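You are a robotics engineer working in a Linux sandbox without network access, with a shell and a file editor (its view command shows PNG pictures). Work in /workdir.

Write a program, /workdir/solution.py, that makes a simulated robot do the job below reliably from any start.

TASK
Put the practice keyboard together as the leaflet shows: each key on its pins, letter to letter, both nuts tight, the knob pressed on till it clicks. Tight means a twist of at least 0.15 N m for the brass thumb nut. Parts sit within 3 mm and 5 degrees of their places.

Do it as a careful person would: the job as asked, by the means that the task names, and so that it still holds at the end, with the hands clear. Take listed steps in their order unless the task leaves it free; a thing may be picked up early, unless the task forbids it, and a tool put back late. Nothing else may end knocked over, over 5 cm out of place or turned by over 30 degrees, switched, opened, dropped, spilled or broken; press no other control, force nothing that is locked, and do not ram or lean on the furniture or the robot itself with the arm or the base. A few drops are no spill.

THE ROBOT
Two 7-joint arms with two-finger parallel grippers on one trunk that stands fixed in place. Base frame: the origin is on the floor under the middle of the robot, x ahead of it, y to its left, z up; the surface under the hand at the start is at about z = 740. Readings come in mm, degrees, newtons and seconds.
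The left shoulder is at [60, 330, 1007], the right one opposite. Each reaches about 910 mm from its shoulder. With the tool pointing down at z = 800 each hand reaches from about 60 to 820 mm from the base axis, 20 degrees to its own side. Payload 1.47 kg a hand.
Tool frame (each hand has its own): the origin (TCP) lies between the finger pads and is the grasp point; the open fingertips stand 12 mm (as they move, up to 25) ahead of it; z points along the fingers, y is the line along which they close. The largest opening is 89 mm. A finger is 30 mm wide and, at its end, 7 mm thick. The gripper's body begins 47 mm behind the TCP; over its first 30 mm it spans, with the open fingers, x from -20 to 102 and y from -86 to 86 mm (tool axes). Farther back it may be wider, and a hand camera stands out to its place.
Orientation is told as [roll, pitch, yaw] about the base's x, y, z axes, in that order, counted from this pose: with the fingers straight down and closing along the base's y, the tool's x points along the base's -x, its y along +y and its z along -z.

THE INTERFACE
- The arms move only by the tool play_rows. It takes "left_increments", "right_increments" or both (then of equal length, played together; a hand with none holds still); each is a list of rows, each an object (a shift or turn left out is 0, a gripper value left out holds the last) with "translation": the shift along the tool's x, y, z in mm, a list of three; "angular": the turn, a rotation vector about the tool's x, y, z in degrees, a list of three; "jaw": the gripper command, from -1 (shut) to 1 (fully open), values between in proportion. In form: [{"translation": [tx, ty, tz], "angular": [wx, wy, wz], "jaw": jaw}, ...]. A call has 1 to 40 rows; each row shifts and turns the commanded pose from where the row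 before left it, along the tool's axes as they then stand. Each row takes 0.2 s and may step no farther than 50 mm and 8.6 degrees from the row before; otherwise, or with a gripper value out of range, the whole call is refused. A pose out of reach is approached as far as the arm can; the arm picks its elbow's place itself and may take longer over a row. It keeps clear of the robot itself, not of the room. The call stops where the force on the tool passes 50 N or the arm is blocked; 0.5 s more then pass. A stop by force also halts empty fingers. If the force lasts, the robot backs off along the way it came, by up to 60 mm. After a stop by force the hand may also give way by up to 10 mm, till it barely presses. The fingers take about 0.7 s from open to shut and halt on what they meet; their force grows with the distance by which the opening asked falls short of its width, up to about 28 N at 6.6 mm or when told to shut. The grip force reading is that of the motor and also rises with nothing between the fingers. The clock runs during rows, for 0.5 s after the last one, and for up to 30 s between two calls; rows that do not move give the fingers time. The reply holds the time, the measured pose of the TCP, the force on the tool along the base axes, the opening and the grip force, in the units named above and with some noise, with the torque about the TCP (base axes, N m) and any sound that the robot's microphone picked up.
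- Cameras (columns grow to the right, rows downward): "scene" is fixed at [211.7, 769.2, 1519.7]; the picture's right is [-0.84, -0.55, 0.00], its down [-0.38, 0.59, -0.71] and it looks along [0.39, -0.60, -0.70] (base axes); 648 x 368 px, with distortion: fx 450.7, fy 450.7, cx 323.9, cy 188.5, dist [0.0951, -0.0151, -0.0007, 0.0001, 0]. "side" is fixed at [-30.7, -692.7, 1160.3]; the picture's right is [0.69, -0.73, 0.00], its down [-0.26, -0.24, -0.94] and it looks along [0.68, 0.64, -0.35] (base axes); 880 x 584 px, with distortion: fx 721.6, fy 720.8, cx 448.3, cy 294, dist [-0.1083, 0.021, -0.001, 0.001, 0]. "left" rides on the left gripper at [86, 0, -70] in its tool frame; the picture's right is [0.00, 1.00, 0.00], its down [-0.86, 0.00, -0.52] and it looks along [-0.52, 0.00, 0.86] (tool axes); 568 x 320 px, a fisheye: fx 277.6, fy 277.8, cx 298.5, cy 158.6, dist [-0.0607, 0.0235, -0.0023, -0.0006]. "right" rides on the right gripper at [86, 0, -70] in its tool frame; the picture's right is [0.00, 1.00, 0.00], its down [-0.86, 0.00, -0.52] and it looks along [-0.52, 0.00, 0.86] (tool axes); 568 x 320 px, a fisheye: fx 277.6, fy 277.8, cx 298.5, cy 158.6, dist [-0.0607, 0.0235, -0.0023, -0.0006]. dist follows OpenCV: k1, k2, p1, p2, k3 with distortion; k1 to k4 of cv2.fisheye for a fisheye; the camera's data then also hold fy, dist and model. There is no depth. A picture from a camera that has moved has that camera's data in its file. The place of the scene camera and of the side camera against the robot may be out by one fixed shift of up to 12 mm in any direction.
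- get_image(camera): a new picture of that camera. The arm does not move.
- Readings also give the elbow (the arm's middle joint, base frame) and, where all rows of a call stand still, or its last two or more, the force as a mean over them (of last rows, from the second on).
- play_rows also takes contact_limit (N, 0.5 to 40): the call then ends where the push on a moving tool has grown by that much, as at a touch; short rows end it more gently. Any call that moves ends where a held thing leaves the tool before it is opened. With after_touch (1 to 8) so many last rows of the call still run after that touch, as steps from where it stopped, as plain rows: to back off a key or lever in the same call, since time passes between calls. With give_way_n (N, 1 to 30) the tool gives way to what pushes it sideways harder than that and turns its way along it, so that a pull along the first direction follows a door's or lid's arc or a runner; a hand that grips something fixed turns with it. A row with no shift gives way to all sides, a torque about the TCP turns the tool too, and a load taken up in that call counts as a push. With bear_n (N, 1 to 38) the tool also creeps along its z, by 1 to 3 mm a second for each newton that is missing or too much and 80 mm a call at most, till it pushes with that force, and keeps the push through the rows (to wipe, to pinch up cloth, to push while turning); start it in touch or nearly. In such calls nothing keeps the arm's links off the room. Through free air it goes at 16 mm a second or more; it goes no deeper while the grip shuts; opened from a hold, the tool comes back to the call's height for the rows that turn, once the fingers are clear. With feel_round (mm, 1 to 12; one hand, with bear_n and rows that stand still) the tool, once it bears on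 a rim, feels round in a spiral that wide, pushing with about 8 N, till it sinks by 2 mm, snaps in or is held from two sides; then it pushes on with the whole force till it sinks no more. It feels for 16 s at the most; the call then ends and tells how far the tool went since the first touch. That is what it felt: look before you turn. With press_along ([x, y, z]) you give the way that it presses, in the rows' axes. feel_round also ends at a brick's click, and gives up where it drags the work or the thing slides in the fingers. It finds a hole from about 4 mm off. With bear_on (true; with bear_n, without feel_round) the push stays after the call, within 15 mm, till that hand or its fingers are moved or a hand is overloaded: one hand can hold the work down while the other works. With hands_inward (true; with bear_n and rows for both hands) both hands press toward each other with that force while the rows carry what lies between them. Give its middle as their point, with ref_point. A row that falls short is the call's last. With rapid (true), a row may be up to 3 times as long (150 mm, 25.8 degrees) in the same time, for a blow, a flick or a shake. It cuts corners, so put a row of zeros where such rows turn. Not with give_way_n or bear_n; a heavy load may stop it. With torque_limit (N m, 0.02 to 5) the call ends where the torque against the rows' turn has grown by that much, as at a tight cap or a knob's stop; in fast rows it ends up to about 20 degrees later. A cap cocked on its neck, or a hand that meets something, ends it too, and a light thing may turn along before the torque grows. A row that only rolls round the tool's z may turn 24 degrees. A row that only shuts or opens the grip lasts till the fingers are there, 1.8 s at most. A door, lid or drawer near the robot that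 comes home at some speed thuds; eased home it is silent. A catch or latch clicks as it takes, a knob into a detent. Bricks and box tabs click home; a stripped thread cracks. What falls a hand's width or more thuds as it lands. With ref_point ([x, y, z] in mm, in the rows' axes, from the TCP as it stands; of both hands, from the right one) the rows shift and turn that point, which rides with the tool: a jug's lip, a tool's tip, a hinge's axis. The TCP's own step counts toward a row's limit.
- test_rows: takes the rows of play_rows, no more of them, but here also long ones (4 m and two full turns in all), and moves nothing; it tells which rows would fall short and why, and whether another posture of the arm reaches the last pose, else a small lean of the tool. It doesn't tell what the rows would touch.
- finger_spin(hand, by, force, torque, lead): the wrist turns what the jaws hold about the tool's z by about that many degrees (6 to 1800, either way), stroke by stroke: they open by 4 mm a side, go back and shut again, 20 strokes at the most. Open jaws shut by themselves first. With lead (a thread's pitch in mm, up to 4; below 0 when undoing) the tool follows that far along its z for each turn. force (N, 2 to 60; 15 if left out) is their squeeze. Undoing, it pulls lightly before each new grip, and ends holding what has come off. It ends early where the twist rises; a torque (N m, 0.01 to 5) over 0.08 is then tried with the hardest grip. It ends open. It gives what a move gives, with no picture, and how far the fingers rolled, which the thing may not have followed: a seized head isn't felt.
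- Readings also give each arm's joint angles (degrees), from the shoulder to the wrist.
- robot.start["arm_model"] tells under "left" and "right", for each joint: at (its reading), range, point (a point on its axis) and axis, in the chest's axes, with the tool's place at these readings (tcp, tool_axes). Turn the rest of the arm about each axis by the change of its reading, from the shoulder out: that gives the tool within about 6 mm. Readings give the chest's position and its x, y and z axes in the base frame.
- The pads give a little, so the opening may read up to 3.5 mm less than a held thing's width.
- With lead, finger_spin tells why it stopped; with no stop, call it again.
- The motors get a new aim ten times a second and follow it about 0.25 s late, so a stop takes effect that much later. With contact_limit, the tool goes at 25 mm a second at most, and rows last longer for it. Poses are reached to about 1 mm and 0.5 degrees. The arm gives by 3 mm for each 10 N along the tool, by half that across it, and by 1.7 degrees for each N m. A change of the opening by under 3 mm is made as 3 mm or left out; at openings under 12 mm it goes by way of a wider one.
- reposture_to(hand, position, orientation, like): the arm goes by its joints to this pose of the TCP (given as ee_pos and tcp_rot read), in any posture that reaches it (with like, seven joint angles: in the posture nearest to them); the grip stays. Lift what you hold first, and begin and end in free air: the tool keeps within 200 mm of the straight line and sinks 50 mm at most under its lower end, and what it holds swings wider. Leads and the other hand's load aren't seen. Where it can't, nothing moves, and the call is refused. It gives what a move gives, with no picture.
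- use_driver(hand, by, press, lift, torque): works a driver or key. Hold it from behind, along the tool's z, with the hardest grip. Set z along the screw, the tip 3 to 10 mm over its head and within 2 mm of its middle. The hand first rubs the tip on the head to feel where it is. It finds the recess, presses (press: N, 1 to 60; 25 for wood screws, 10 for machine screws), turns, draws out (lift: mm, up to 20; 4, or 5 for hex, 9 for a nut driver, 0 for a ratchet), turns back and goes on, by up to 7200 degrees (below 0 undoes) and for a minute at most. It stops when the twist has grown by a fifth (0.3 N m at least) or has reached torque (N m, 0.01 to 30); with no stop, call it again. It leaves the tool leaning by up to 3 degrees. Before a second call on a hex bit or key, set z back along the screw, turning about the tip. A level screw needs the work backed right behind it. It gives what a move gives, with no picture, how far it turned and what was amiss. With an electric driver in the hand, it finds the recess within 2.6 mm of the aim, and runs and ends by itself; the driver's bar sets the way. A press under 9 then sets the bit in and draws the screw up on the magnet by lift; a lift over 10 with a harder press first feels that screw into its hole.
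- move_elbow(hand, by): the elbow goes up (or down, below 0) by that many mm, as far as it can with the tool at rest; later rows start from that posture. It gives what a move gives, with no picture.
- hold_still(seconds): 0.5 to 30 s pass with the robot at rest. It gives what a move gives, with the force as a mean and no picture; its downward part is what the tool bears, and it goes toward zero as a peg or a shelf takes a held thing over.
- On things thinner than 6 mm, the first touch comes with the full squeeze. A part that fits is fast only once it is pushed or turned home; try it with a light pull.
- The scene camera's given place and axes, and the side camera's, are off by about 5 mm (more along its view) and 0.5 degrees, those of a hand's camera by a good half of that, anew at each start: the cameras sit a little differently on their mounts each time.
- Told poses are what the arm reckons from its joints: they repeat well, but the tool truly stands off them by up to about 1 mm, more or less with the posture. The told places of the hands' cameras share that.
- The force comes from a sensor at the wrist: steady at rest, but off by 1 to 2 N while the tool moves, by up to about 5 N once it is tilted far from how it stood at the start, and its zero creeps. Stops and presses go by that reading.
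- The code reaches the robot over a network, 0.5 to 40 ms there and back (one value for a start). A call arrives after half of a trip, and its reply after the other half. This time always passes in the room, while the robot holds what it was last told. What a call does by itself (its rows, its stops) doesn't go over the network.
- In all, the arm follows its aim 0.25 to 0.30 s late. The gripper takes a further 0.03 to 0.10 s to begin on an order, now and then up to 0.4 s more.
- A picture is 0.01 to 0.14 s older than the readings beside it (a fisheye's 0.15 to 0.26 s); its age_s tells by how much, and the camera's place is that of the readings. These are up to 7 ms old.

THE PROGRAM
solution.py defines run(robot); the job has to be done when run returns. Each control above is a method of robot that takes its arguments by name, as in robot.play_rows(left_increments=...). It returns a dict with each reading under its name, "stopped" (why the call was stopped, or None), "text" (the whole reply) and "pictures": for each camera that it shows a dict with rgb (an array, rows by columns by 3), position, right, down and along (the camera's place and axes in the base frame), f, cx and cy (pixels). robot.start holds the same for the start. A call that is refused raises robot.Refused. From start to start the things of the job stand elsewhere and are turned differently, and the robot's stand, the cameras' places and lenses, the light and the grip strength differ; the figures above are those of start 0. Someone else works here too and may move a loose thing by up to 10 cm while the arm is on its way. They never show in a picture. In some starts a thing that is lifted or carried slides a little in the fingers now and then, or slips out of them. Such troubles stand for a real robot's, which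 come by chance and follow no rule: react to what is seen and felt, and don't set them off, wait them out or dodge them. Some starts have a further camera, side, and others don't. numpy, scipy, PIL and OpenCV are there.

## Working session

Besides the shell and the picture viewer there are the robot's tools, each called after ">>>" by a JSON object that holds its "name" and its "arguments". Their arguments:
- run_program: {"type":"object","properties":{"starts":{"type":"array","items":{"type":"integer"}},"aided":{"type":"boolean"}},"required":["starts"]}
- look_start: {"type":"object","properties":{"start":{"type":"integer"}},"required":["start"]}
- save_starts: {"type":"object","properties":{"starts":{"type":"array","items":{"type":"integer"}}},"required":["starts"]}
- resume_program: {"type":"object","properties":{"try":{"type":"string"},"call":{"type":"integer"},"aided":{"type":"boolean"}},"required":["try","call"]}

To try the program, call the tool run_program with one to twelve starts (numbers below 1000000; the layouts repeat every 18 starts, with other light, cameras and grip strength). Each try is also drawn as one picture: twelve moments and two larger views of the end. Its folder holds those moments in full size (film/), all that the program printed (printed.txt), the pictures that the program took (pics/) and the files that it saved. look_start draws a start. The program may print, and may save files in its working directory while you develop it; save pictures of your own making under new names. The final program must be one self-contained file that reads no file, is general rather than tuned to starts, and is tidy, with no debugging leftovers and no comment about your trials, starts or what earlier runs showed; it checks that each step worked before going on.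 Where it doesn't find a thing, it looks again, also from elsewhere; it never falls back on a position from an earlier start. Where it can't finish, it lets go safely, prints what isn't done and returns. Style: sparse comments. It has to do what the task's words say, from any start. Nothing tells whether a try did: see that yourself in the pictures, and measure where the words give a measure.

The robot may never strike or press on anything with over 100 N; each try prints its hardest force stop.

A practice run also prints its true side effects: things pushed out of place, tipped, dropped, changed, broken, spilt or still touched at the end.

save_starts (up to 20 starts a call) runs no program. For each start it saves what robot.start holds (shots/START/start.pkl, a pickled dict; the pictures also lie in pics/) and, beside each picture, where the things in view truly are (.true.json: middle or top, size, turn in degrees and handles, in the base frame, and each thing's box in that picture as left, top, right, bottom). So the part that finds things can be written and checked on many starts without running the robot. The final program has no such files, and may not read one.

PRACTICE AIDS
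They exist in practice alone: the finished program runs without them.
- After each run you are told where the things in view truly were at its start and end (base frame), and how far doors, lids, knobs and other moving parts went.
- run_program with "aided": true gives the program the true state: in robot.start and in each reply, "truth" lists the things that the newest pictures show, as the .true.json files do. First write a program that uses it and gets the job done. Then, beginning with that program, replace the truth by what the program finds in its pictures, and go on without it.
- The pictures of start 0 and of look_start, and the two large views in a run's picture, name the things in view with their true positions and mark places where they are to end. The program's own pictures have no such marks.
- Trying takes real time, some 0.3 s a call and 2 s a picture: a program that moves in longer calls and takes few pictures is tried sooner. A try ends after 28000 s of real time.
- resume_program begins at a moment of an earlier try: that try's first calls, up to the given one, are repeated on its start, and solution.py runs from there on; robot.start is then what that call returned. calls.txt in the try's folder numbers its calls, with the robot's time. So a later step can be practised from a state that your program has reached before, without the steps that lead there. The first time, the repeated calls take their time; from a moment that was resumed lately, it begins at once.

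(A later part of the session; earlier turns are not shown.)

```bash
cd /workdir/dev; cat p5_job.py
```

```text
# ---------------------------------------------------------------- the job

STEPS = ([(BLACK_KEY, [(SLOT_X[slot], 0, SEAT_Z) for slot in BLACK_SLOTS])]
         + [(shape, [(LOW_C_X + index * PITCH, 0, SEAT_Z)]) for index, shape in enumerate(WHITE_KEYS)]
         + [(PANEL, [(*np.mean(STUDS, 0), DECK_Z)]), (NUT, [(*stud, DECK_Z + 12) for stud in STUDS]), (KNOB, [(*SHAFT, DECK_Z)])])
SWEEPS = {"left": ((-50, -190), (-80, 170), (-330, 250), (-380, 110), (-370, -30), (-340, -170)),
          "right": ((290, 250), (320, 110), (320, -30), (280, -170))}
TWIST = 0.22
SLIDE = 6.0

# Offsets from a seat (x, y, yaw) that are tried in turn till a part goes down.
KEY_TRIES = ((0, -0.25, 0), (0, -0.9, 0), (0.8, -0.3, 0), (-0.8, -0.3, 0), (0, 0.6, 0), (0, -0.3, 0.7), (0, -0.3, -0.7), (0, -1.8, 0))
PANEL_TRIES = ((0, 0, 0), (1.1, 0, 0), (-1.1, 0, 0), (0, 1, 0), (0, -1, 0), (0, 0, 0.45), (0, 0, -0.45), (2.3, 0, 0), (-2.3, 0, 0))
ROUND_TRIES = ((0, 0, 0), *circle((0, 0, 0), 1.6, 5), *circle((0, 0, 0), 3.2, 9))


class Job:
    def __init__(self, robot):
        self.arms = [Arm(robot, "left"), Arm(robot, "right")]
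        self.arm, self.base, self.held, self.focus = self.arms[0], None, None, None
        self.loose, self.fitted = [], []
        self.room = np.full(Chart.size, 99.0)

    # -- moving about

    @property
    def hub(self):
        return self.base[:2, 3] - (110, 0)

    def relief(self, without=None):
        return Relief([Part(BASE, self.base)] + [part for part in self.fitted + self.loose if part is not without], self.room)

    def other(self, arm):
        return self.arms[arm is self.arms[0]]

    def arm_for(self, place):
        return self.other(self.arm) if place[1] * self.arm.side < -120 else self.arm

    def park(self, arm):
        if not arm.parked:
            self.arm = arm
            if self.base is None:
                arm.move(raised(arm.aim, max(0, 1120 - arm.aim[2, 3]) * (abs(arm.aim[1, 3]) > 380)), arm.home)
            else:
                self.travel(arm.home)
            arm.parked = True

    def use(self, arm):
        self.park(self.other(arm))
        self.arm, arm.parked = arm, False
        return arm

    def travel(self, goal, opening=None):
        """Goes up, across and down to a pose by the way that keeps best clear of everything."""
        arm, part = self.arm, self.held
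        points = hand_points(max(opening or 0, arm.opening))
        if part:
            points = np.vstack([points, apply(inverse(part.hold), part.shape.edges.points[::2] - SLIDE * UP)])
        relief, routes = self.relief(), []
        for height, pulls in itertools.product((20, 44, 68, 90, 130), ((0, 0), (0.4, 0), (0, 0.4), (0.4, 0.4), (0.9, 0.9))):
            ends = [raised(pose, max(0, TABLE + height - apply(pose, points)[:, 2].min())) for pose in (arm.aim, goal)]
            inner = [tool(pose[:3, 3] + (*(pull * (self.hub - pose[:2, 3])), 0), split(pose)[0], split(pose)[1] * (1 - pull))
                     for pose, pull in zip(ends, pulls) if pull]
            across = [arm.within_reach(pose, 4) for pose in [ends[0]] + inner + [ends[1]]]
            poses = arm.path(across)
            risen = np.array(poses[len(arm.path(across[:1])) - 1:])
            swept = carry(risen, points)
            crowding = relief.crowding(np.concatenate([swept[:1], *np.linspace(swept[1:], swept[:-1], 4, endpoint=False)]))
            faults = (300 * (np.abs(arm.winding(risen) - 180) > 176).any() + 20 * max(0, 8 - arm.bend(risen).min())
                      + 60 * max(0, TABLE + 14 - swept[..., 2].min()))
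            routes.append((crowding.max() + crowding.sum() / 50 + faults + len(poses) / 2 + height / 10, across))
        cost, across = min(routes, key=lambda route: route[0])
        if cost > 100: log('travel', arm.name, round(cost), len(across), goal[:3, 3])  #dev
        goals = [arm.aim] + across + [goal]
        goals = [b for a, b in zip(goals, goals[1:]) if not np.allclose(a, b, atol=1e-3)]
        arm.move(*goals or [goal], opening=opening)
        arm.lift_elbow()

    # -- looking

    def set_up(self):
        """Calibrates each hand's camera on the base and looks the table over."""
        views, self.loose = [], []
        for arm in self.arms:
            self.use(arm)
            views += [self.calibrate()] + self.sweep()
        chart = self.take_stock(views)
        self.room = room_on(chart.bare, chart.cover, self.loose + [Part(BASE, self.base)])
        if self.missing():
            views += self.sweep_all((50, -70), 35)
            self.loose = []
            self.take_stock(views)

    def calibrate(self):
        arm = self.arm
        for x, y in ((570, 90), (620, 150), (520, 0), (620, -100), (520, 280)):
            arm.move(arm.eye_on((x, y, TABLE + FLOOR_Z), 290, 0), opening=89)
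            views = [arm.look()]
            fits = [locate_base(views[0])]
            if fits[0] is None:
                continue
            for back, distance, yaw, pitch in ((-60, 165, 0, -5), (-70, 220, 90, 0)):
                arm.move(arm.eye_on(apply(fits[0].pose, (22, back, FLOOR_Z)), distance, yaw * arm.side, pitch))
                views.append(arm.look())
                fits.append(locate_base(views[-1]))
            if all(fits):
                fit = calibrate(views, fits)
                log('cal', fit.x[:10], fit.pose[:3, 3], round(yaw_of(fit.pose), 2), round(fit.share(), 2))  #dev
                if fit.share() > 0.7:
                    arm.mount, self.base = fit.mount, fit.pose
                    views[0].pose = nudged(views[0].told, arm.mount)
                    return views[0]
        raise Trouble("the keyboard's base was not found")

    def survey(self, target, yaw=0, distance=305):
        """Looks at a place on the table, or as near to it as the arm can safely go."""
        arm, relief = self.arm, self.relief()
        for pull in np.linspace(0, 0.6, 7):
            goal = arm.eye_on((*(target[:2] + pull * (self.hub - target[:2])), TABLE), distance, yaw * arm.side, 6)
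            if relief.crowding(apply(goal, hand_points(89))) < 150 and not arm.shuns(goal):
                break
        try:
            self.travel(goal, None if self.held else 89)
        except Trouble:
            if self.held:
                raise
            log('survey cut short', arm.pose[:3, 3])  #dev
            self.free_hand()
        return arm.look()

    def sweep(self, shift=(0, 0), yaw=0):
        return [self.survey(apply(self.base, (x + shift[0], y + shift[1], 0)), yaw) for x, y in SWEEPS[self.arm.name]]

    def sweep_all(self, shift=(0, 0), yaw=0):
        views = []
        for arm in sorted(self.arms, key=lambda arm: arm.parked):
            self.use(arm)
            views += self.sweep(shift, yaw)
        return views

    def stock(self):
        return {shape: len(places) - count_of(shape, self.fitted) for shape, places in STEPS}

    def missing(self):
        lacks = {shape: count - count_of(shape, self.loose) for shape, count in self.stock().items()}
        return {shape: count for shape, count in lacks.items() if count > 0}

    def take_stock(self, views, fallen=False, refuted=()):
        """Brings the list of loose parts up to date; fallen ones may have tumbled."""
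        for v in views: dump(v)  #dev
        chart, base = Chart(views), Part(BASE, self.base)
        kept = self.loose = [part for part in self.loose if still_there(views, part)]
        wanted, taken = self.missing(), [base, *kept, *refuted]
        chart.clear_off([base, *kept])
        guesses = guess_parts(views, chart, set(wanted))
        if fallen:
            sure = [part for part in choose_parts(guesses, wanted, taken) if part.merit > 0.75]
            chart.clear_off(sure)
            lacking = [shape for shape in wanted if wanted[shape] > count_of(shape, sure)]
            guesses += [part for shape in lacking if shape in TUMBLED for part in guess_tumbled(views, chart, shape)]
            log('guesses', *[f'{p.shape.name}/{p.shape.angle}{p.centre[:2].round()}{p.merit:.2f}' for p in guesses if p.merit > .4])  #dev
        self.loose = kept + choose_parts(guesses, wanted, taken)
        log('parts', len(views), *[f'{p.shape.name}{p.shape.angle or ""}{p.centre[:2].round()}{p.merit:.2f}' for p in self.loose], 'MISSING' * bool(self.missing()), *[s.name for s in self.missing()])  #dev
        return chart

    def search(self, shape):
        """Looks where things went wrong, on the keyboard and then everywhere, till all parts of this shape are found."""
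        if self.focus is not None:
            self.use(self.arm_for(self.focus))
            self.review(shape, [self.survey(self.focus + (ahead, 0, 0), yaw) for ahead, yaw in ((70, 0), (-70, 0), (-30, 60))])
        if shape in self.missing():
            self.recover(shape)
        for shift, yaw in (((0, 0), 0), ((50, -70), 35)):
            if shape in self.missing():
                self.review(shape, self.sweep_all(shift, yaw))
        self.focus = None

    def review(self, shape, views):
        """Takes stock anew and inspects what has turned up, if it is doubtful or may be of this shape."""
        refuted = []
        for _ in range(3):
            known = self.loose
            self.take_stock(views, True, refuted)
            fresh = [part for part in self.loose if part not in known
                     and (part.shape.upright is shape or is_round(shape) and is_round(part.shape) or part.merit < 0.75)]
            wrong = [part for part in fresh if part in self.loose and not self.inspect(part)]
            if not wrong:
                return
            refuted += wrong

    def look_round(self, part):
        arm = self.use(self.arm_for(part.centre))
        goals = np.array([arm.eye_on(part.centre, 190, yaw_of(part.pose) + yaw, most=345) for yaw in (0, 180, 90, 270)])
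        free = (self.relief().crowding(carry(goals, hand_points(89))) < 30) & (goals[:, 2, 2] < -0.75) & (arm.bend(goals) > 10)
        views = []
        for goal in sorted(goals[free][:3], key=lambda goal: turning(arm, goal, arm.aim)):
            self.travel(goal, 89)
            views.append(arm.look())
        return views or [self.survey(part.centre, yaw, 250) for yaw in (0, 70)]

    def inspect(self, part):
        """Looks at a part from three sides to learn how it lies; strikes it off the list if it is not there."""
        views, shape = self.look_round(part), part.shape.upright
        seen = best_way(views, ways_of(shape), *part.centre[:2], yaw_of(part.pose))
        if is_round(shape):
            rival = best_way(views, ways_of(KNOB if shape is NUT else NUT), *part.centre[:2], 0)
            if rival.merit > seen.merit + 0.15 and self.stock()[rival.shape.upright]:
                seen = rival
                self.loose = [other for other in self.loose if other is part or not is_round(other.shape)]
        log('inspect', shape.name, part.shape.angle, '->', seen.shape.angle, len(views), round(seen.merit, 2), seen.centre, round(yaw_of(seen.pose)))  #dev
        if seen.merit < 0.5:
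            self.loose.remove(part)
            return False
        part.shape, part.pose, part.merit = seen.shape, seen.pose, seen.merit
        return True

    def landmarks(self, view, base):
        """The marks on the base and on what is fitted to it, as far as they are in plain sight."""
        outline = base_outline(True)
        for part in self.fitted:
            outline.join(part.shape.marks.only(np.isin(part.shape.marks.tags, ("dot", "stripe"))), part.place)
        points = apply(base, outline.points)
        hidden = Part(WALLS, base).hides(view, points)
        for part in self.fitted:
            hidden |= Part(part.shape, base @ frame(part.place)).hides(view, points)
        if self.held:
            hidden |= Part(self.held.shape, view.tool @ inverse(self.held.hold)).hides(view, points)
        return outline.only(~hidden)

    def sight_base(self, view, guess=None):
        """Brings the base's pose up to date from a picture; tells whether the base was there."""
        guess = self.base if guess is None else guess
        marks = self.landmarks(view, guess)
        choices = [(marks.only(marks.tags != "stripe"), 0.4)] + [(marks, 0.001)] * ("stripe" in marks.tags)
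        for (marks, lift), reaches in itertools.product(choices, ((4, 3, 2, 1.5), (12, 8, 5, 3, 2, 1.5))):
            fit = fit_pose([view], marks, guess, (3, 3, lift, 0.01, 0.01, 1), reaches)
            log('base', fit.x, fit.count('dot'), fit.count('slot'), fit.count('stripe'), round(fit.share(), 2), fit.doubt[[0, 1, 5]])  #dev
            if fit.count() > 40 and fit.share() > 0.6 and fit.doubt[5] < 0.1:
                self.base = flat(*fit.pose[:2, 3], TABLE, yaw_of(fit.pose))
                for part in self.fitted:
                    part.pose = self.base @ frame(part.place)
                return True
        return False

    def find_base(self):
        for yaw in (0, 40, 80):
            view = self.survey(apply(self.base, (0, -50, 0)), yaw, 270)
            if self.sight_base(view) or (guess := spot_base(view)) is not None and self.sight_base(view, guess):
                return
        raise Trouble("the keyboard's base was not found")

    def sight_held(self, view):
        """Corrects the held part's side and yaw from a picture; it may have slid down in the fingers."""
        part = self.held
        spread = ((0.4, 0.4, 3, 0.3, 0.5, 0.4) if part.shape is PANEL else (0.4, 0.5, 3, 0.1, 0.1, 0.01) if is_round(part.shape)
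                  else (0.4, 0.4, 3, 0.5, 0.3, 0.4))
        fit = max((fit_shape([view], part.shape, raised(view.tool @ inverse(part.hold), -slide), spread, ((6, 4), (2, 1.5)))
                   for slide in (0, SLIDE / 2, SLIDE)), key=Fit.count)
        change = difference(part.hold, inverse(fit.pose) @ view.tool)
        log('held', change, fit.count(), round(fit.share(), 2), 'dot', fit.count('dot'), self.arm.opening)  #dev
        if fit.share() < 0.3:
            raise Trouble(f"the {part.shape.name} has shifted in the fingers")
        part.hold = nudged(part.hold, change * (0, 0.6, 0, 0, 0, 0.7))

    def sits(self, view, shape, seat):
        """Whether a picture shows a part of this shape on its seat."""
        if shape is BLACK_KEY:
            top, floor, felt = (hue_of(view.sample(view.pixels(apply(seat, points)))) for points in (
                box((-2.5, 2.5), np.linspace(-18, 34, 10), (27,)), box((-8, 0, 8), (-68, -36), (-2,)), box((-8, 0, 8), (-57, -47), (0,))))
            floor, felt = np.median(floor, 0), np.median(felt, 0)
            apart = np.minimum(*(np.linalg.norm(top - hue, axis=1) for hue in (floor, felt))) / np.linalg.norm(floor - felt)
            log('seated black', np.percentile(apart, (20, 50)))  #dev
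            return np.percentile(apart, 30) > 0.16
        tilt = (0.01, 0.01) if is_round(shape) else (0.2, 1.5) if shape is PANEL else (2, 0.3)
        fit = fit_shape([view], shape, seat, (0.4, 0.4, 3, *tilt, 0.3), ((6, 4), (2, 1.5)))
        apart = np.linalg.norm(apply(fit.pose, shape.corners) - apply(seat, shape.corners), axis=1).max()
< truncated lines 279-445 >
...   self.travel(waiting_pose(giver.side))
        giver.move(offering_pose(part.shape, giver.side) @ part.hold)
        goal = giver.aim @ inverse(part.hold) @ part.shape.roll @ hold
        taker.parked = False
        taker.move(waiting_pose(taker.side), backed(goal, 40), opening=width + 24)
        giver.rest()
        self.check_grip()
        left = taker.touch(goal, 4, 4)
        if left > 3 or abs(taker.grip(0) - width) > 2.5:
            log('missed', left, taker.opening)  #dev
            raise Trouble(f"the other hand missed the {part.shape.name}")
        log('handed', giver.name, giver.opening, taker.opening, taker.load, taker.error())  #dev
        self.arm, part.shape, part.hold, part.width = taker, part.shape.upright, hold, taker.opening
        self.dismiss(giver)
        taker.rest()
        self.check_grip()
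        self.put_aside()

    def dismiss(self, arm):
        """Takes one hand away from where the two have met."""
        arm.rest()
        arm.resync()
        arm.grip(arm.opening + 20)
        arm.move(backed(arm.aim, 45), waiting_pose(arm.side), arm.home)
        arm.lift_elbow()
        arm.parked = True

    # -- fitting

    def free_places(self, shape):
        return [place for place in dict(STEPS)[shape] if all(part.place != place for part in self.fitted)]

    def seats(self, shape):
        """The poses that a part is to be brought to next."""
        if shape.angle:
            return [waiting_pose(side) @ inverse(fitting_hold(shape)[0]) for side in (1, -1)
                    if is_round(shape) or offering_pose(shape, side)[2, 2] > -0.3]
        seats = [seat for place in self.free_places(shape) for seat in twins(shape, self.base @ frame(place))]
        return [seat for seat in seats if abs(wrap(yaw_of(seat))) < 35] if is_round(shape) else seats

    def pick(self, shape):
        """Takes a part of this shape for its next step, fetching it nearer first if need be; tells its seat."""
        for attempt in range(4):
            seats = self.seats(shape)
            plans = [(part, *plan_fitting(self.arms, part, seats, self.relief(part))) for part in self.loose if part.shape is shape]
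            if not plans:
                raise Trouble(f"no {shape.name} was found")
            part, grip, pose, seat = min(plans, key=lambda plan: plan[1].cost)
            log('plan', shape.name, shape.angle, part.centre, grip.arm.name, round(grip.cost), grip.opening)  #dev
            if grip.cost < 150 * (1 + attempt):
                part.pose = pose
                self.take(part, grip)
                return seat
            self.fetch(part, seats, attempt)
        raise Trouble(f"the {shape.name} could not be brought within reach")

    def fit(self, shape):
        """Fits one part of this shape."""
        for _ in range(4):
            ways = [part.shape for part in self.loose if part.shape.upright is shape]
            if ways and shape not in ways:
                self.pick(min(ways, key=lambda way: abs(way.angle)))
                (self.tip_over if is_round(shape) else self.hand_over)()
        seat = self.pick(shape)
        local = inverse(self.base) @ seat
        place = min(self.free_places(shape), key=lambda place: math.dist(place, local[:3, 3]))
        {PANEL: self.fit_panel, NUT: self.fit_nut, KNOB: self.fit_knob}.get(shape, self.fit_key)(local)
        self.note(shape, place)

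    def note(self, shape, place):
        part = Part(shape, self.base @ frame(place))
        part.place = place
        self.fitted.append(part)

    def finish(self, shape, place):
        """Goes on with a part that already stands on its pins or post."""
        hold = fitting_hold(shape)[0]
        options = itertools.product(self.arms, (flat(*place, yaw) for yaw in ((60, 90, 120) if is_round(shape) else (0,))))
        arm, local = min(options, key=lambda option: strain(option[0], self.base @ option[1] @ hold) + 20 * option[0].parked)
        self.use(arm)
        self.travel(raised(self.base @ local @ hold, 45), 40)
        view = arm.look()
        self.sight_base(view)
        self.focus = apply(self.base, place)
        if not is_round(shape):
            self.press_home(shape, local, arm.aim[:3, :3])
        elif max(rated([view], shape, raised(self.base @ local, height)).merit for height in (1, 5)) < 0.45:
            raise Trouble(f"the {shape.name} is not where it was")
        elif shape is NUT:
            arm.settle(raised(self.base @ local @ hold, 26))
            if arm.touch(raised(arm.aim, -22), 3, 3) > 3:
                arm.follow([raised(arm.aim, 25)])
                raise Trouble("the fingers missed the nut")
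            self.tighten(local)
        else:
            self.click_on(local, self.base @ local)
        self.note(shape, place)

    def hover(self, local, offset):
        """Brings the held part near its seat and looks at both; tells the seat's pose."""
        part = self.held
        self.travel(self.base @ shifted(local, offset) @ part.hold)
        view = self.arm.look()
        self.check_grip()
        if part.shape is not BLACK_KEY:
            self.sight_held(view)
        if not self.sight_base(view):
            self.find_base()
            self.travel(self.base @ shifted(local, offset) @ part.hold)
            view = self.arm.look()
        self.focus = apply(self.base, local[:3, 3])
        return self.base @ local

    def descend(self, goal, height):
        """Comes straight down to a pose from this height; tells how far above it something was in the way."""
        arm = self.arm
        arm.settle(raised(goal, height))
        stopped = arm.touch(raised(arm.aim, goal[2, 3] - arm.pose[2, 3]), 3, 2)
        log('down', round(arm.pose[2, 3] - goal[2, 3], 1), difference(goal, arm.pose), arm.load)  #dev
        self.check_grip()
        return arm.pose[2, 3] - goal[2, 3] if stopped else 0.0

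    def lower(self, seat, height, enough, tries, drop=None):
        """Lowers the held part to a pose, or by a drop below any earlier stop; it follows a sideways push or tries offsets."""
        arm, calm = self.arm, self.arm.load
        for x, y, yaw in tries:
            goal = seat @ flat(x, y, 0, yaw) @ self.held.hold
            for _ in range(3):
                left = self.descend(goal, height)
                if left < enough:
                    return
                if drop:
                    enough = max(enough, left - drop)
                load, height = arm.load - calm, left + 3
                arm.follow([raised(arm.aim, 3)])
                push = np.linalg.norm(load[:2])
                if push < 1.5:
                    break
                goal = frame(goal[:3, 3] + (*(0.7 * load[:2] / push), 0), turn([0, 0, np.clip(load[5], -0.3, 0.3)]) @ goal[:3, :3])
        raise Trouble(f"the {self.held.shape.name} did not go down")

    def press(self, top, force):
        """Pushes on a point from above with the shut fingers; tells how far above it they stopped."""
        arm = self.arm
        goal = frame(top + tip_length(0) * UP, arm.aim[:3, :3])
        arm.move(raised(goal, 18 if force > 3 else 32), opening=0)
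        arm.touch(raised(goal, -2), 3, 2)
        if force > 3:
            arm.touch(raised(arm.aim, -force / 2), force, 1)
        log('pressed', force, arm.clicked, difference(goal, arm.pose), arm.load)  #dev
        height = arm.pose[2, 3] - goal[2, 3]
        arm.move(raised(goal, max(height, 0) + 18))
        return height

    def seen_in_place(self, shape, local, pose=None):
        """Looks, from a second side if need be, whether a part sits on its seat."""
        arm = self.arm
        arm.move(raised(arm.aim, 20))
        for yaw in (0, 35):
            if pose is None or yaw:
                pose = arm.eye_on(apply(self.base @ local, shape.middle * (1, 1, 0)), 230 if shape is PANEL else 190, yaw * arm.side)
            self.travel(pose, 80)
            view = arm.look()
            self.sight_base(view)
            if self.sits(view, shape, self.base @ local):
                return True
            log('NOT SEATED')  #dev
        return False

    def confirm(self, shape, local, pose):
        """Checks a part that was let go over its pins."""
        axes = self.arm.aim[:3, :3]
        if not self.seen_in_place(shape, local, pose):
            self.press_home(shape, local, axes)

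    def press_home(self, shape, local, axes):
        """Presses lightly on a part that may have stuck on its pins."""
        for spot in {BLACK_KEY: [(0, 10, 27)], PANEL: box((0, -90, 90), (0,), (12,))}.get(shape, [(0, -46, KEY_TOP)]):
            self.travel(frame(apply(self.base @ local, spot) + 70 * UP, axes))
            height = self.press(apply(self.base @ local, spot), 3)
        if height > 1.5 or not self.seen_in_place(shape, local):
            raise Trouble(f"the {shape.name} is not on its pins")

    def fit_key(self, local):
        shape = self.held.shape
        if shape is BLACK_KEY:
            self.lower(raised(self.hover(local, (0, -26, 32)), -0.5), 26, 7, KEY_TRIES)
            self.let_go(7)
            self.confirm(shape, local, shifted(self.arm.aim, (-30, 0, 50)))
        else:
            self.lower(raised(self.hover(local, (0, 0, 36)), 8.5), 26, 4, KEY_TRIES)
            self.let_go(7)
            self.confirm(shape, local, raised(self.arm.aim, 50))

    def fit_panel(self, local):
        seat = self.hover(local, (0, -30, 34))
        self.arm.move(raised(seat, 34) @ self.held.hold)
        self.lower(raised(seat, 8), 21, 4, PANEL_TRIES)
        self.let_go(10)
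        self.confirm(PANEL, local, self.arm.eye_on(apply(self.base, (0, 10, DECK_Z)), 230, 0, 5))

    def fit_nut(self, local):
        """Turns the nut on its stud under a light push till a light pull shows that the thread has taken."""
        arm, height = self.arm, 17
        seat = self.hover(local, (0, 0, 27))
        seat = seat @ flat(0, 0, 0, max(0, 150 - arm.wind) * (arm.side > 0))
        for offset in ROUND_TRIES:
            goal = shifted(seat, offset) @ self.held.hold
            height = self.descend(goal, height) + 5
            arm.bear([{"angular": [0, 0, 15]}] * 8, 4)
            log('borne', arm.pose[2, 3] - goal[2, 3], arm.load)  #dev
            arm.follow([raised(arm.aim, 1.5)])
            if arm.touch(raised(arm.aim, 7), 4.5, 1.2):
                log('caught', arm.pose[2, 3] - goal[2, 3], arm.load)  #dev
                self.held, slide = None, arm.pose[2, 3] - goal[2, 3] - 5
                if slide > 2:
                    arm.grip(32)
                    arm.touch(raised(arm.aim, -slide), 3, 2)
                return self.tighten(local)
            log('free', arm.pose[2, 3] - goal[2, 3], arm.load)  #dev
        raise Trouble("the nut did not take its thread")

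    def tighten(self, local):
        arm = self.arm
        goal = self.base @ local @ fitting_hold(NUT)[0]  #dev
        for _ in range(4):
            stopped = arm.call("finger_spin", hand=arm.name, by=1800, force=15, torque=TWIST, lead=0.8)
            arm.resync()
            log('spun', difference(goal, arm.pose), arm.opening, stopped, arm.reply['text'].partition('fingers rolled')[2].split()[:4])  #dev
            if stopped:
                break
        arm.grip(36)
        if not (self.seen_in_place(NUT, local) and "rose to the torque" in (stopped or "")):
            raise Trouble("the nut did not come tight")

    def fit_knob(self, local):
        arm = self.arm
        seat = self.hover(local, (0, 0, 28))
        arm.clicked = False
        goal = seat @ self.held.hold
        left = self.descend(goal, 17)
        if left > 6.4:
            arm.follow([raised(arm.aim, 7)])
            top = self.descend(goal @ frame((0, 6, 0)), left + 7)
            arm.follow([raised(arm.aim, 3)])
            self.lower(seat, top + 3, top - 1.4, ROUND_TRIES, 1.4)
        arm.touch(raised(arm.aim, -8), 10, 1.5)
        log('pushed', arm.clicked, difference(seat @ self.held.hold, arm.pose), arm.load)  #dev
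        self.let_go(10)
        arm.move(raised(arm.aim, 30))
        self.click_on(local, seat)

    def click_on(self, local, seat):
        arm = self.arm
        for force in (20, 32, 40):
            if not arm.clicked:
                self.press(apply(seat, (0, 0, KNOB.high[2])), force)
        if not (self.seen_in_place(KNOB, local) and arm.clicked):
            raise Trouble("the knob did not click on")

    # -- the whole

    def free_hand(self):
        arm = self.arm
        if not self.other(arm).parked:
            self.dismiss(self.other(arm))
        arm.rest()
        arm.resync()
        if self.held and self.holding() and not arm.touch(raised(arm.aim, 20 * (arm.aim[2, 3] < TABLE + 120) + 1), 6, 2):
            arm.unflip()
            arm.unwind()
            return self.put_aside()
        if self.held:
            self.held, self.focus = None, arm.pose[:3, 3]
            arm.grip(arm.opening + 10)
        arm.touch(raised(arm.aim, max(1, TABLE + 120 - arm.aim[2, 3])), 8, 5)
        arm.rest()
        arm.resync()
        arm.unflip()
        arm.unwind()

    def begin(self):
        for _ in range(2):
            try:
                return self.set_up()
            except Trouble:
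                self.free_hand()
        self.set_up()

    def assemble(self):
        for shape, _ in STEPS:
            if skipped(self, shape): continue  #dev
            setbacks, recovered = 0, True
            while self.free_places(shape):
                try:
                    if _NOW[0] > LIMIT: return  #dev
                    if recovered:
                        self.fit(shape)
                    else:
                        self.free_hand()
                        self.search(shape)
                        recovered = True
                    checkpoint(self)  #dev
                except Trouble as trouble:
                    log('TROUBLE', trouble, self.arm.pose[:3, 3])  #dev
                    checkpoint(self)  #dev
                    setbacks, recovered = setbacks + 1, False
                    if setbacks > 8:
                        raise

    def withdraw(self):
        """Lays down what is held and takes both hands clear."""
        for _ in range(3):
            with contextlib.suppress(Trouble):
                if self.held or self.arm.pose[2, 3] < TABLE + 100:
                    self.free_hand()
                for arm in sorted(self.arms, key=lambda arm: arm is not self.arm):
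                    self.park(arm)
                return


def run(robot):
    job = Job(robot)
    try:
        if not restore(job):  #dev
            job.begin()
        checkpoint(job)  #dev
        job.assemble()
    except Trouble as trouble:
        print("Stopped:", trouble)
    job.withdraw()
    left = [f"{count} x {shape.name}" for shape, count in job.stock().items() if count]
    print("Not fitted: " + ", ".join(left) if left else "The keyboard is together.")
```

```bash
cd /workdir/dev; sed -n 276,448p p5_job.py
```

```text
        tilt = (0.01, 0.01) if is_round(shape) else (0.2, 1.5) if shape is PANEL else (2, 0.3)
        fit = fit_shape([view], shape, seat, (0.4, 0.4, 3, *tilt, 0.3), ((6, 4), (2, 1.5)))
        apart = np.linalg.norm(apply(fit.pose, shape.corners) - apply(seat, shape.corners), axis=1).max()
        log('seated', shape.name, fit.x, round(apart, 1), fit.count(), round(fit.share(), 2), 'dot', fit.count('dot'))  #dev
        share, gap = (0.35, 5) if shape is PANEL else (0.5, 3.5)
        return fit.share() > share and apart < gap and (shape not in WHITE_KEYS or fit.share("dot") > 0.4)

    # -- taking and laying down

    def take(self, part, grip):
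        arm, shape = self.use(grip.arm), part.shape
        self.focus = part.centre
        self.travel(arm.within_reach(backed(part.pose @ grip.before, 60)), max(60, grip.opening))
        view = arm.look()
        seen = refound(view, shape, part.pose)
        other = refound(view, KNOB if shape is NUT else NUT, part.pose).merit if shape in (NUT, KNOB) else 0
        log('take', shape.name, shape.angle, round(seen.merit, 2), round(other, 2), difference(part.pose, seen.pose))  #dev
        if seen.merit < max(0.45, other - 0.25):
            self.loose.remove(part)
            raise Trouble(f"the {shape.name} is not where it was")
        moved = difference(part.pose @ grip.before, seen.pose @ grip.before)
        part.pose = seen.pose
        if not within(moved, 25, 15):
            self.focus = None
            raise Trouble(f"the {shape.name} lies another way")
        self.grasp(part, grip)

    def grasp(self, part, grip, leeway=0):
        """Comes down on a part, grips and lifts it; its height and width may be out by so many mm more than usual."""
        arm, shape, goal = self.arm, part.shape, part.pose @ grip.before
        points = apply(goal, hand_points(grip.opening))
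        clear = (self.relief().highest(points) - points[:, 2]).clip(apply(part.pose, shape.corners)[:, 2].max() - points[:, 2]).max()
        clear = 6 - clear / goal[2, 2]
        arm.move(backed(goal, clear + 20), opening=grip.opening)
        arm.grip(grip.opening)
        arm.move(backed(goal, clear))
        self.loose = [other for other in self.loose if other is not part]
        left = arm.touch(goal, 4, 2 if leeway else 4)
        if left and leeway:
            arm.follow([backed(arm.aim, 2)])
        if (left > 3 + leeway or not within(difference(goal, arm.pose), 4 + 2 * leeway, 2)
                or not max(5, grip.width - 2.5 - leeway) < arm.grip(0) < grip.width + 2.5 + leeway):
            log('missed', left, arm.opening)  #dev
            for each in self.arms:
                each.balked.append((goal[:2, 3], 12))
            arm.grip(grip.opening)
            arm.move(backed(arm.aim, clear))
            raise Trouble(f"the fingers missed the {shape.name}")
        log('gripped', left, arm.opening, difference(goal, arm.pose))  #dev
        part.hold, part.width = nudged(grip.after, difference(goal, arm.pose) * (1, 0, 1, 0, 1, 0)), arm.opening
        self.held = part
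        if not leeway:
            arm.follow([raised(arm.aim, 12)], 6)
        elif arm.touch(raised(arm.aim, 30), 6, 2):
            raise Trouble(f"the {shape.name} is stuck")
        self.check_grip()

    def holding(self):
        if self.arm.opening > 5 and self.arm.read("finger_force") < 8:
            self.arm.rest()
        return self.arm.opening > 5 and self.arm.read("finger_force") > 8

    def check_grip(self):
        if not self.holding() or abs(self.arm.opening - self.held.width) > 3.5:
            raise Trouble(f"the {self.held.shape.name} slipped")

    def let_go(self, gap):
        self.arm.grip(self.arm.opening + gap)
        self.held = None

    def lay(self, spot):
        arm, part = self.arm, self.held
        goal = spot @ part.hold
        self.focus = spot[:3, 3]
        self.travel(raised(goal, 16))
        left = arm.touch(raised(goal, -3), 2, 2)
        log('laid', left, arm.opening)  #dev
        if not self.holding():
            raise Trouble(f"the {part.shape.name} slipped")
        self.let_go(14)
        part.pose = spot
        self.loose.append(part)
        arm.move(backed(arm.aim, 40))

    def fetch(self, part, seats, attempt):
        grip, spot = plan_fetching(self.arms, part, seats, self.relief(part))
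        if grip is None or grip.cost > min(Relief.CLASH, 400 * (1 + attempt)):
            return self.drag(part)
        log('fetch', part.shape.name, grip.arm.name, round(grip.cost), grip.before[:3, 3], split(grip.before), spot[:3, 3], round(yaw_of(spot)))  #dev
        self.take(part, grip)
        self.lay(spot)

    def drag(self, part):
        cost, arm, start, shift = plan_dragging(self.arms, part, self.relief(part))
        log('drag', part.shape.name, arm.name, round(cost), start[:3, 3], shift)  #dev
        self.focus = part.centre
        if cost > Relief.CLASH:
            raise Trouble(f"the {part.shape.name} cannot be taken where it lies")
        self.use(arm)
        self.travel(raised(start, 30), 0)
        arm.touch(raised(start, -3), 3, 3)
        if arm.pose[2, 3] < start[2, 3] + 4:
            arm.bear(arm.rows([shifted(arm.aim, shift)], 4), 5)
        log('dragged', arm.pose[:3, 3] - start[:3, 3], arm.load)  #dev
        arm.move(raised(arm.aim, 30))
        self.loose.remove(part)
        self.search(part.shape)

    def put_aside(self):
        part = self.held
        part.pose = self.arm.aim @ inverse(part.hold)
        grip = Grip(self.arm, part.hold, part.hold, part.width, part.width + 14, 0)
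        self.lay(plan_staging(self.arms, part, grip, self.seats(part.shape), self.relief())[1])

    # -- righting what has fallen

    def recover(self, shape):
        """Looks for a part on the keyboard; fits it if it has fallen into place, or else lays it on the table."""
        arm, views = self.use(self.arm_for(self.base[:3, 3])), []
        for y, yaw in ((-50, 0), (30, 0), (0, 75), (0, 150)):
            self.travel(arm.eye_on(apply(self.base, (0, y, 30)), 270, yaw * arm.side, 8, most=345), 89)
            views.append(arm.look())
        self.sight_base(views[0])
        part = find_stray(views, shape, self.base, self.fitted + self.loose)
        if part.merit > 0.12:
            part = find_stray(views[::2] + self.look_round(part), shape, self.base, self.fitted + self.loose)
        if part.merit < (0.18 if shape in WHITE_KEYS else 0.35):
            return
        for place in self.free_places(shape):
            seat = self.base @ frame(place)
            square = abs(seat[:3, 1] @ part.pose[:3, 1]) > 0.99 and not (shape is BLACK_KEY and part.shape.angle % 180)
            if math.dist(part.centre[:2], apply(seat, shape.middle)[:2]) < 8 and (square or is_round(shape)):
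                try:
                    return self.finish(shape, place)
                except Trouble:
                    self.free_hand()
        self.lift_off(part)

    def lift_off(self, part):
        relief, plans = Relief([Part(KEYBED, self.base)] + self.fitted + self.loose, self.room), []
        for lift in (0, 3, 6, 9):
            higher = Part(part.shape, raised(part.pose, lift))
            grip, spot = plan_fetching(self.arms, higher, self.seats(part.shape), relief)
            plans += [(grip.cost + 12 * lift, higher, grip, spot)] if grip else []
        cost, part, grip, spot = min(plans, key=lambda plan: plan[0], default=(math.inf, part, None, None))
        log('lift off', [round(plan[0]) for plan in plans], grip and (grip.arm.name, grip.before[:3, 3], split(grip.before), grip.width))  #dev
        if cost > Relief.CLASH:
            raise Trouble(f"the {part.shape.name} cannot be taken where it lies")
        self.use(grip.arm)
        self.travel(grip.arm.within_reach(backed(part.pose @ grip.before, 70)), grip.opening)
        self.grasp(part, grip, 12)
        self.lay(spot)
        self.inspect(part)

    def tip_over(self):
        """Lays a held nut or knob down a quarter turn nearer to upright."""
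        part = self.held
        shape = part.shape.upright if part.shape.angle == 90 else TUMBLED[part.shape.upright][0]
        part.hold = frame(shape.middle + 2 * UP, turn([0, TIP_TO - TIP_FROM, 0])) @ shifted(part.hold, -part.shape.middle)
        part.shape = shape
        self.put_aside()
        if not self.inspect(part):
            self.search(shape.upright)

    def hand_over(self):
        """Passes a held key to the other hand, which takes it from its top side and lays it down."""
        giver, taker, part = self.arm, self.other(self.arm), self.held
        hold, width = fitting_hold(part.shape.upright)
        hold = backed(hold, -2)
        self.travel(waiting_pose(giver.side))
        giver.move(offering_pose(part.shape, giver.side) @ part.hold)
        goal = giver.aim @ inverse(part.hold) @ part.shape.roll @ hold
        taker.parked = False
```

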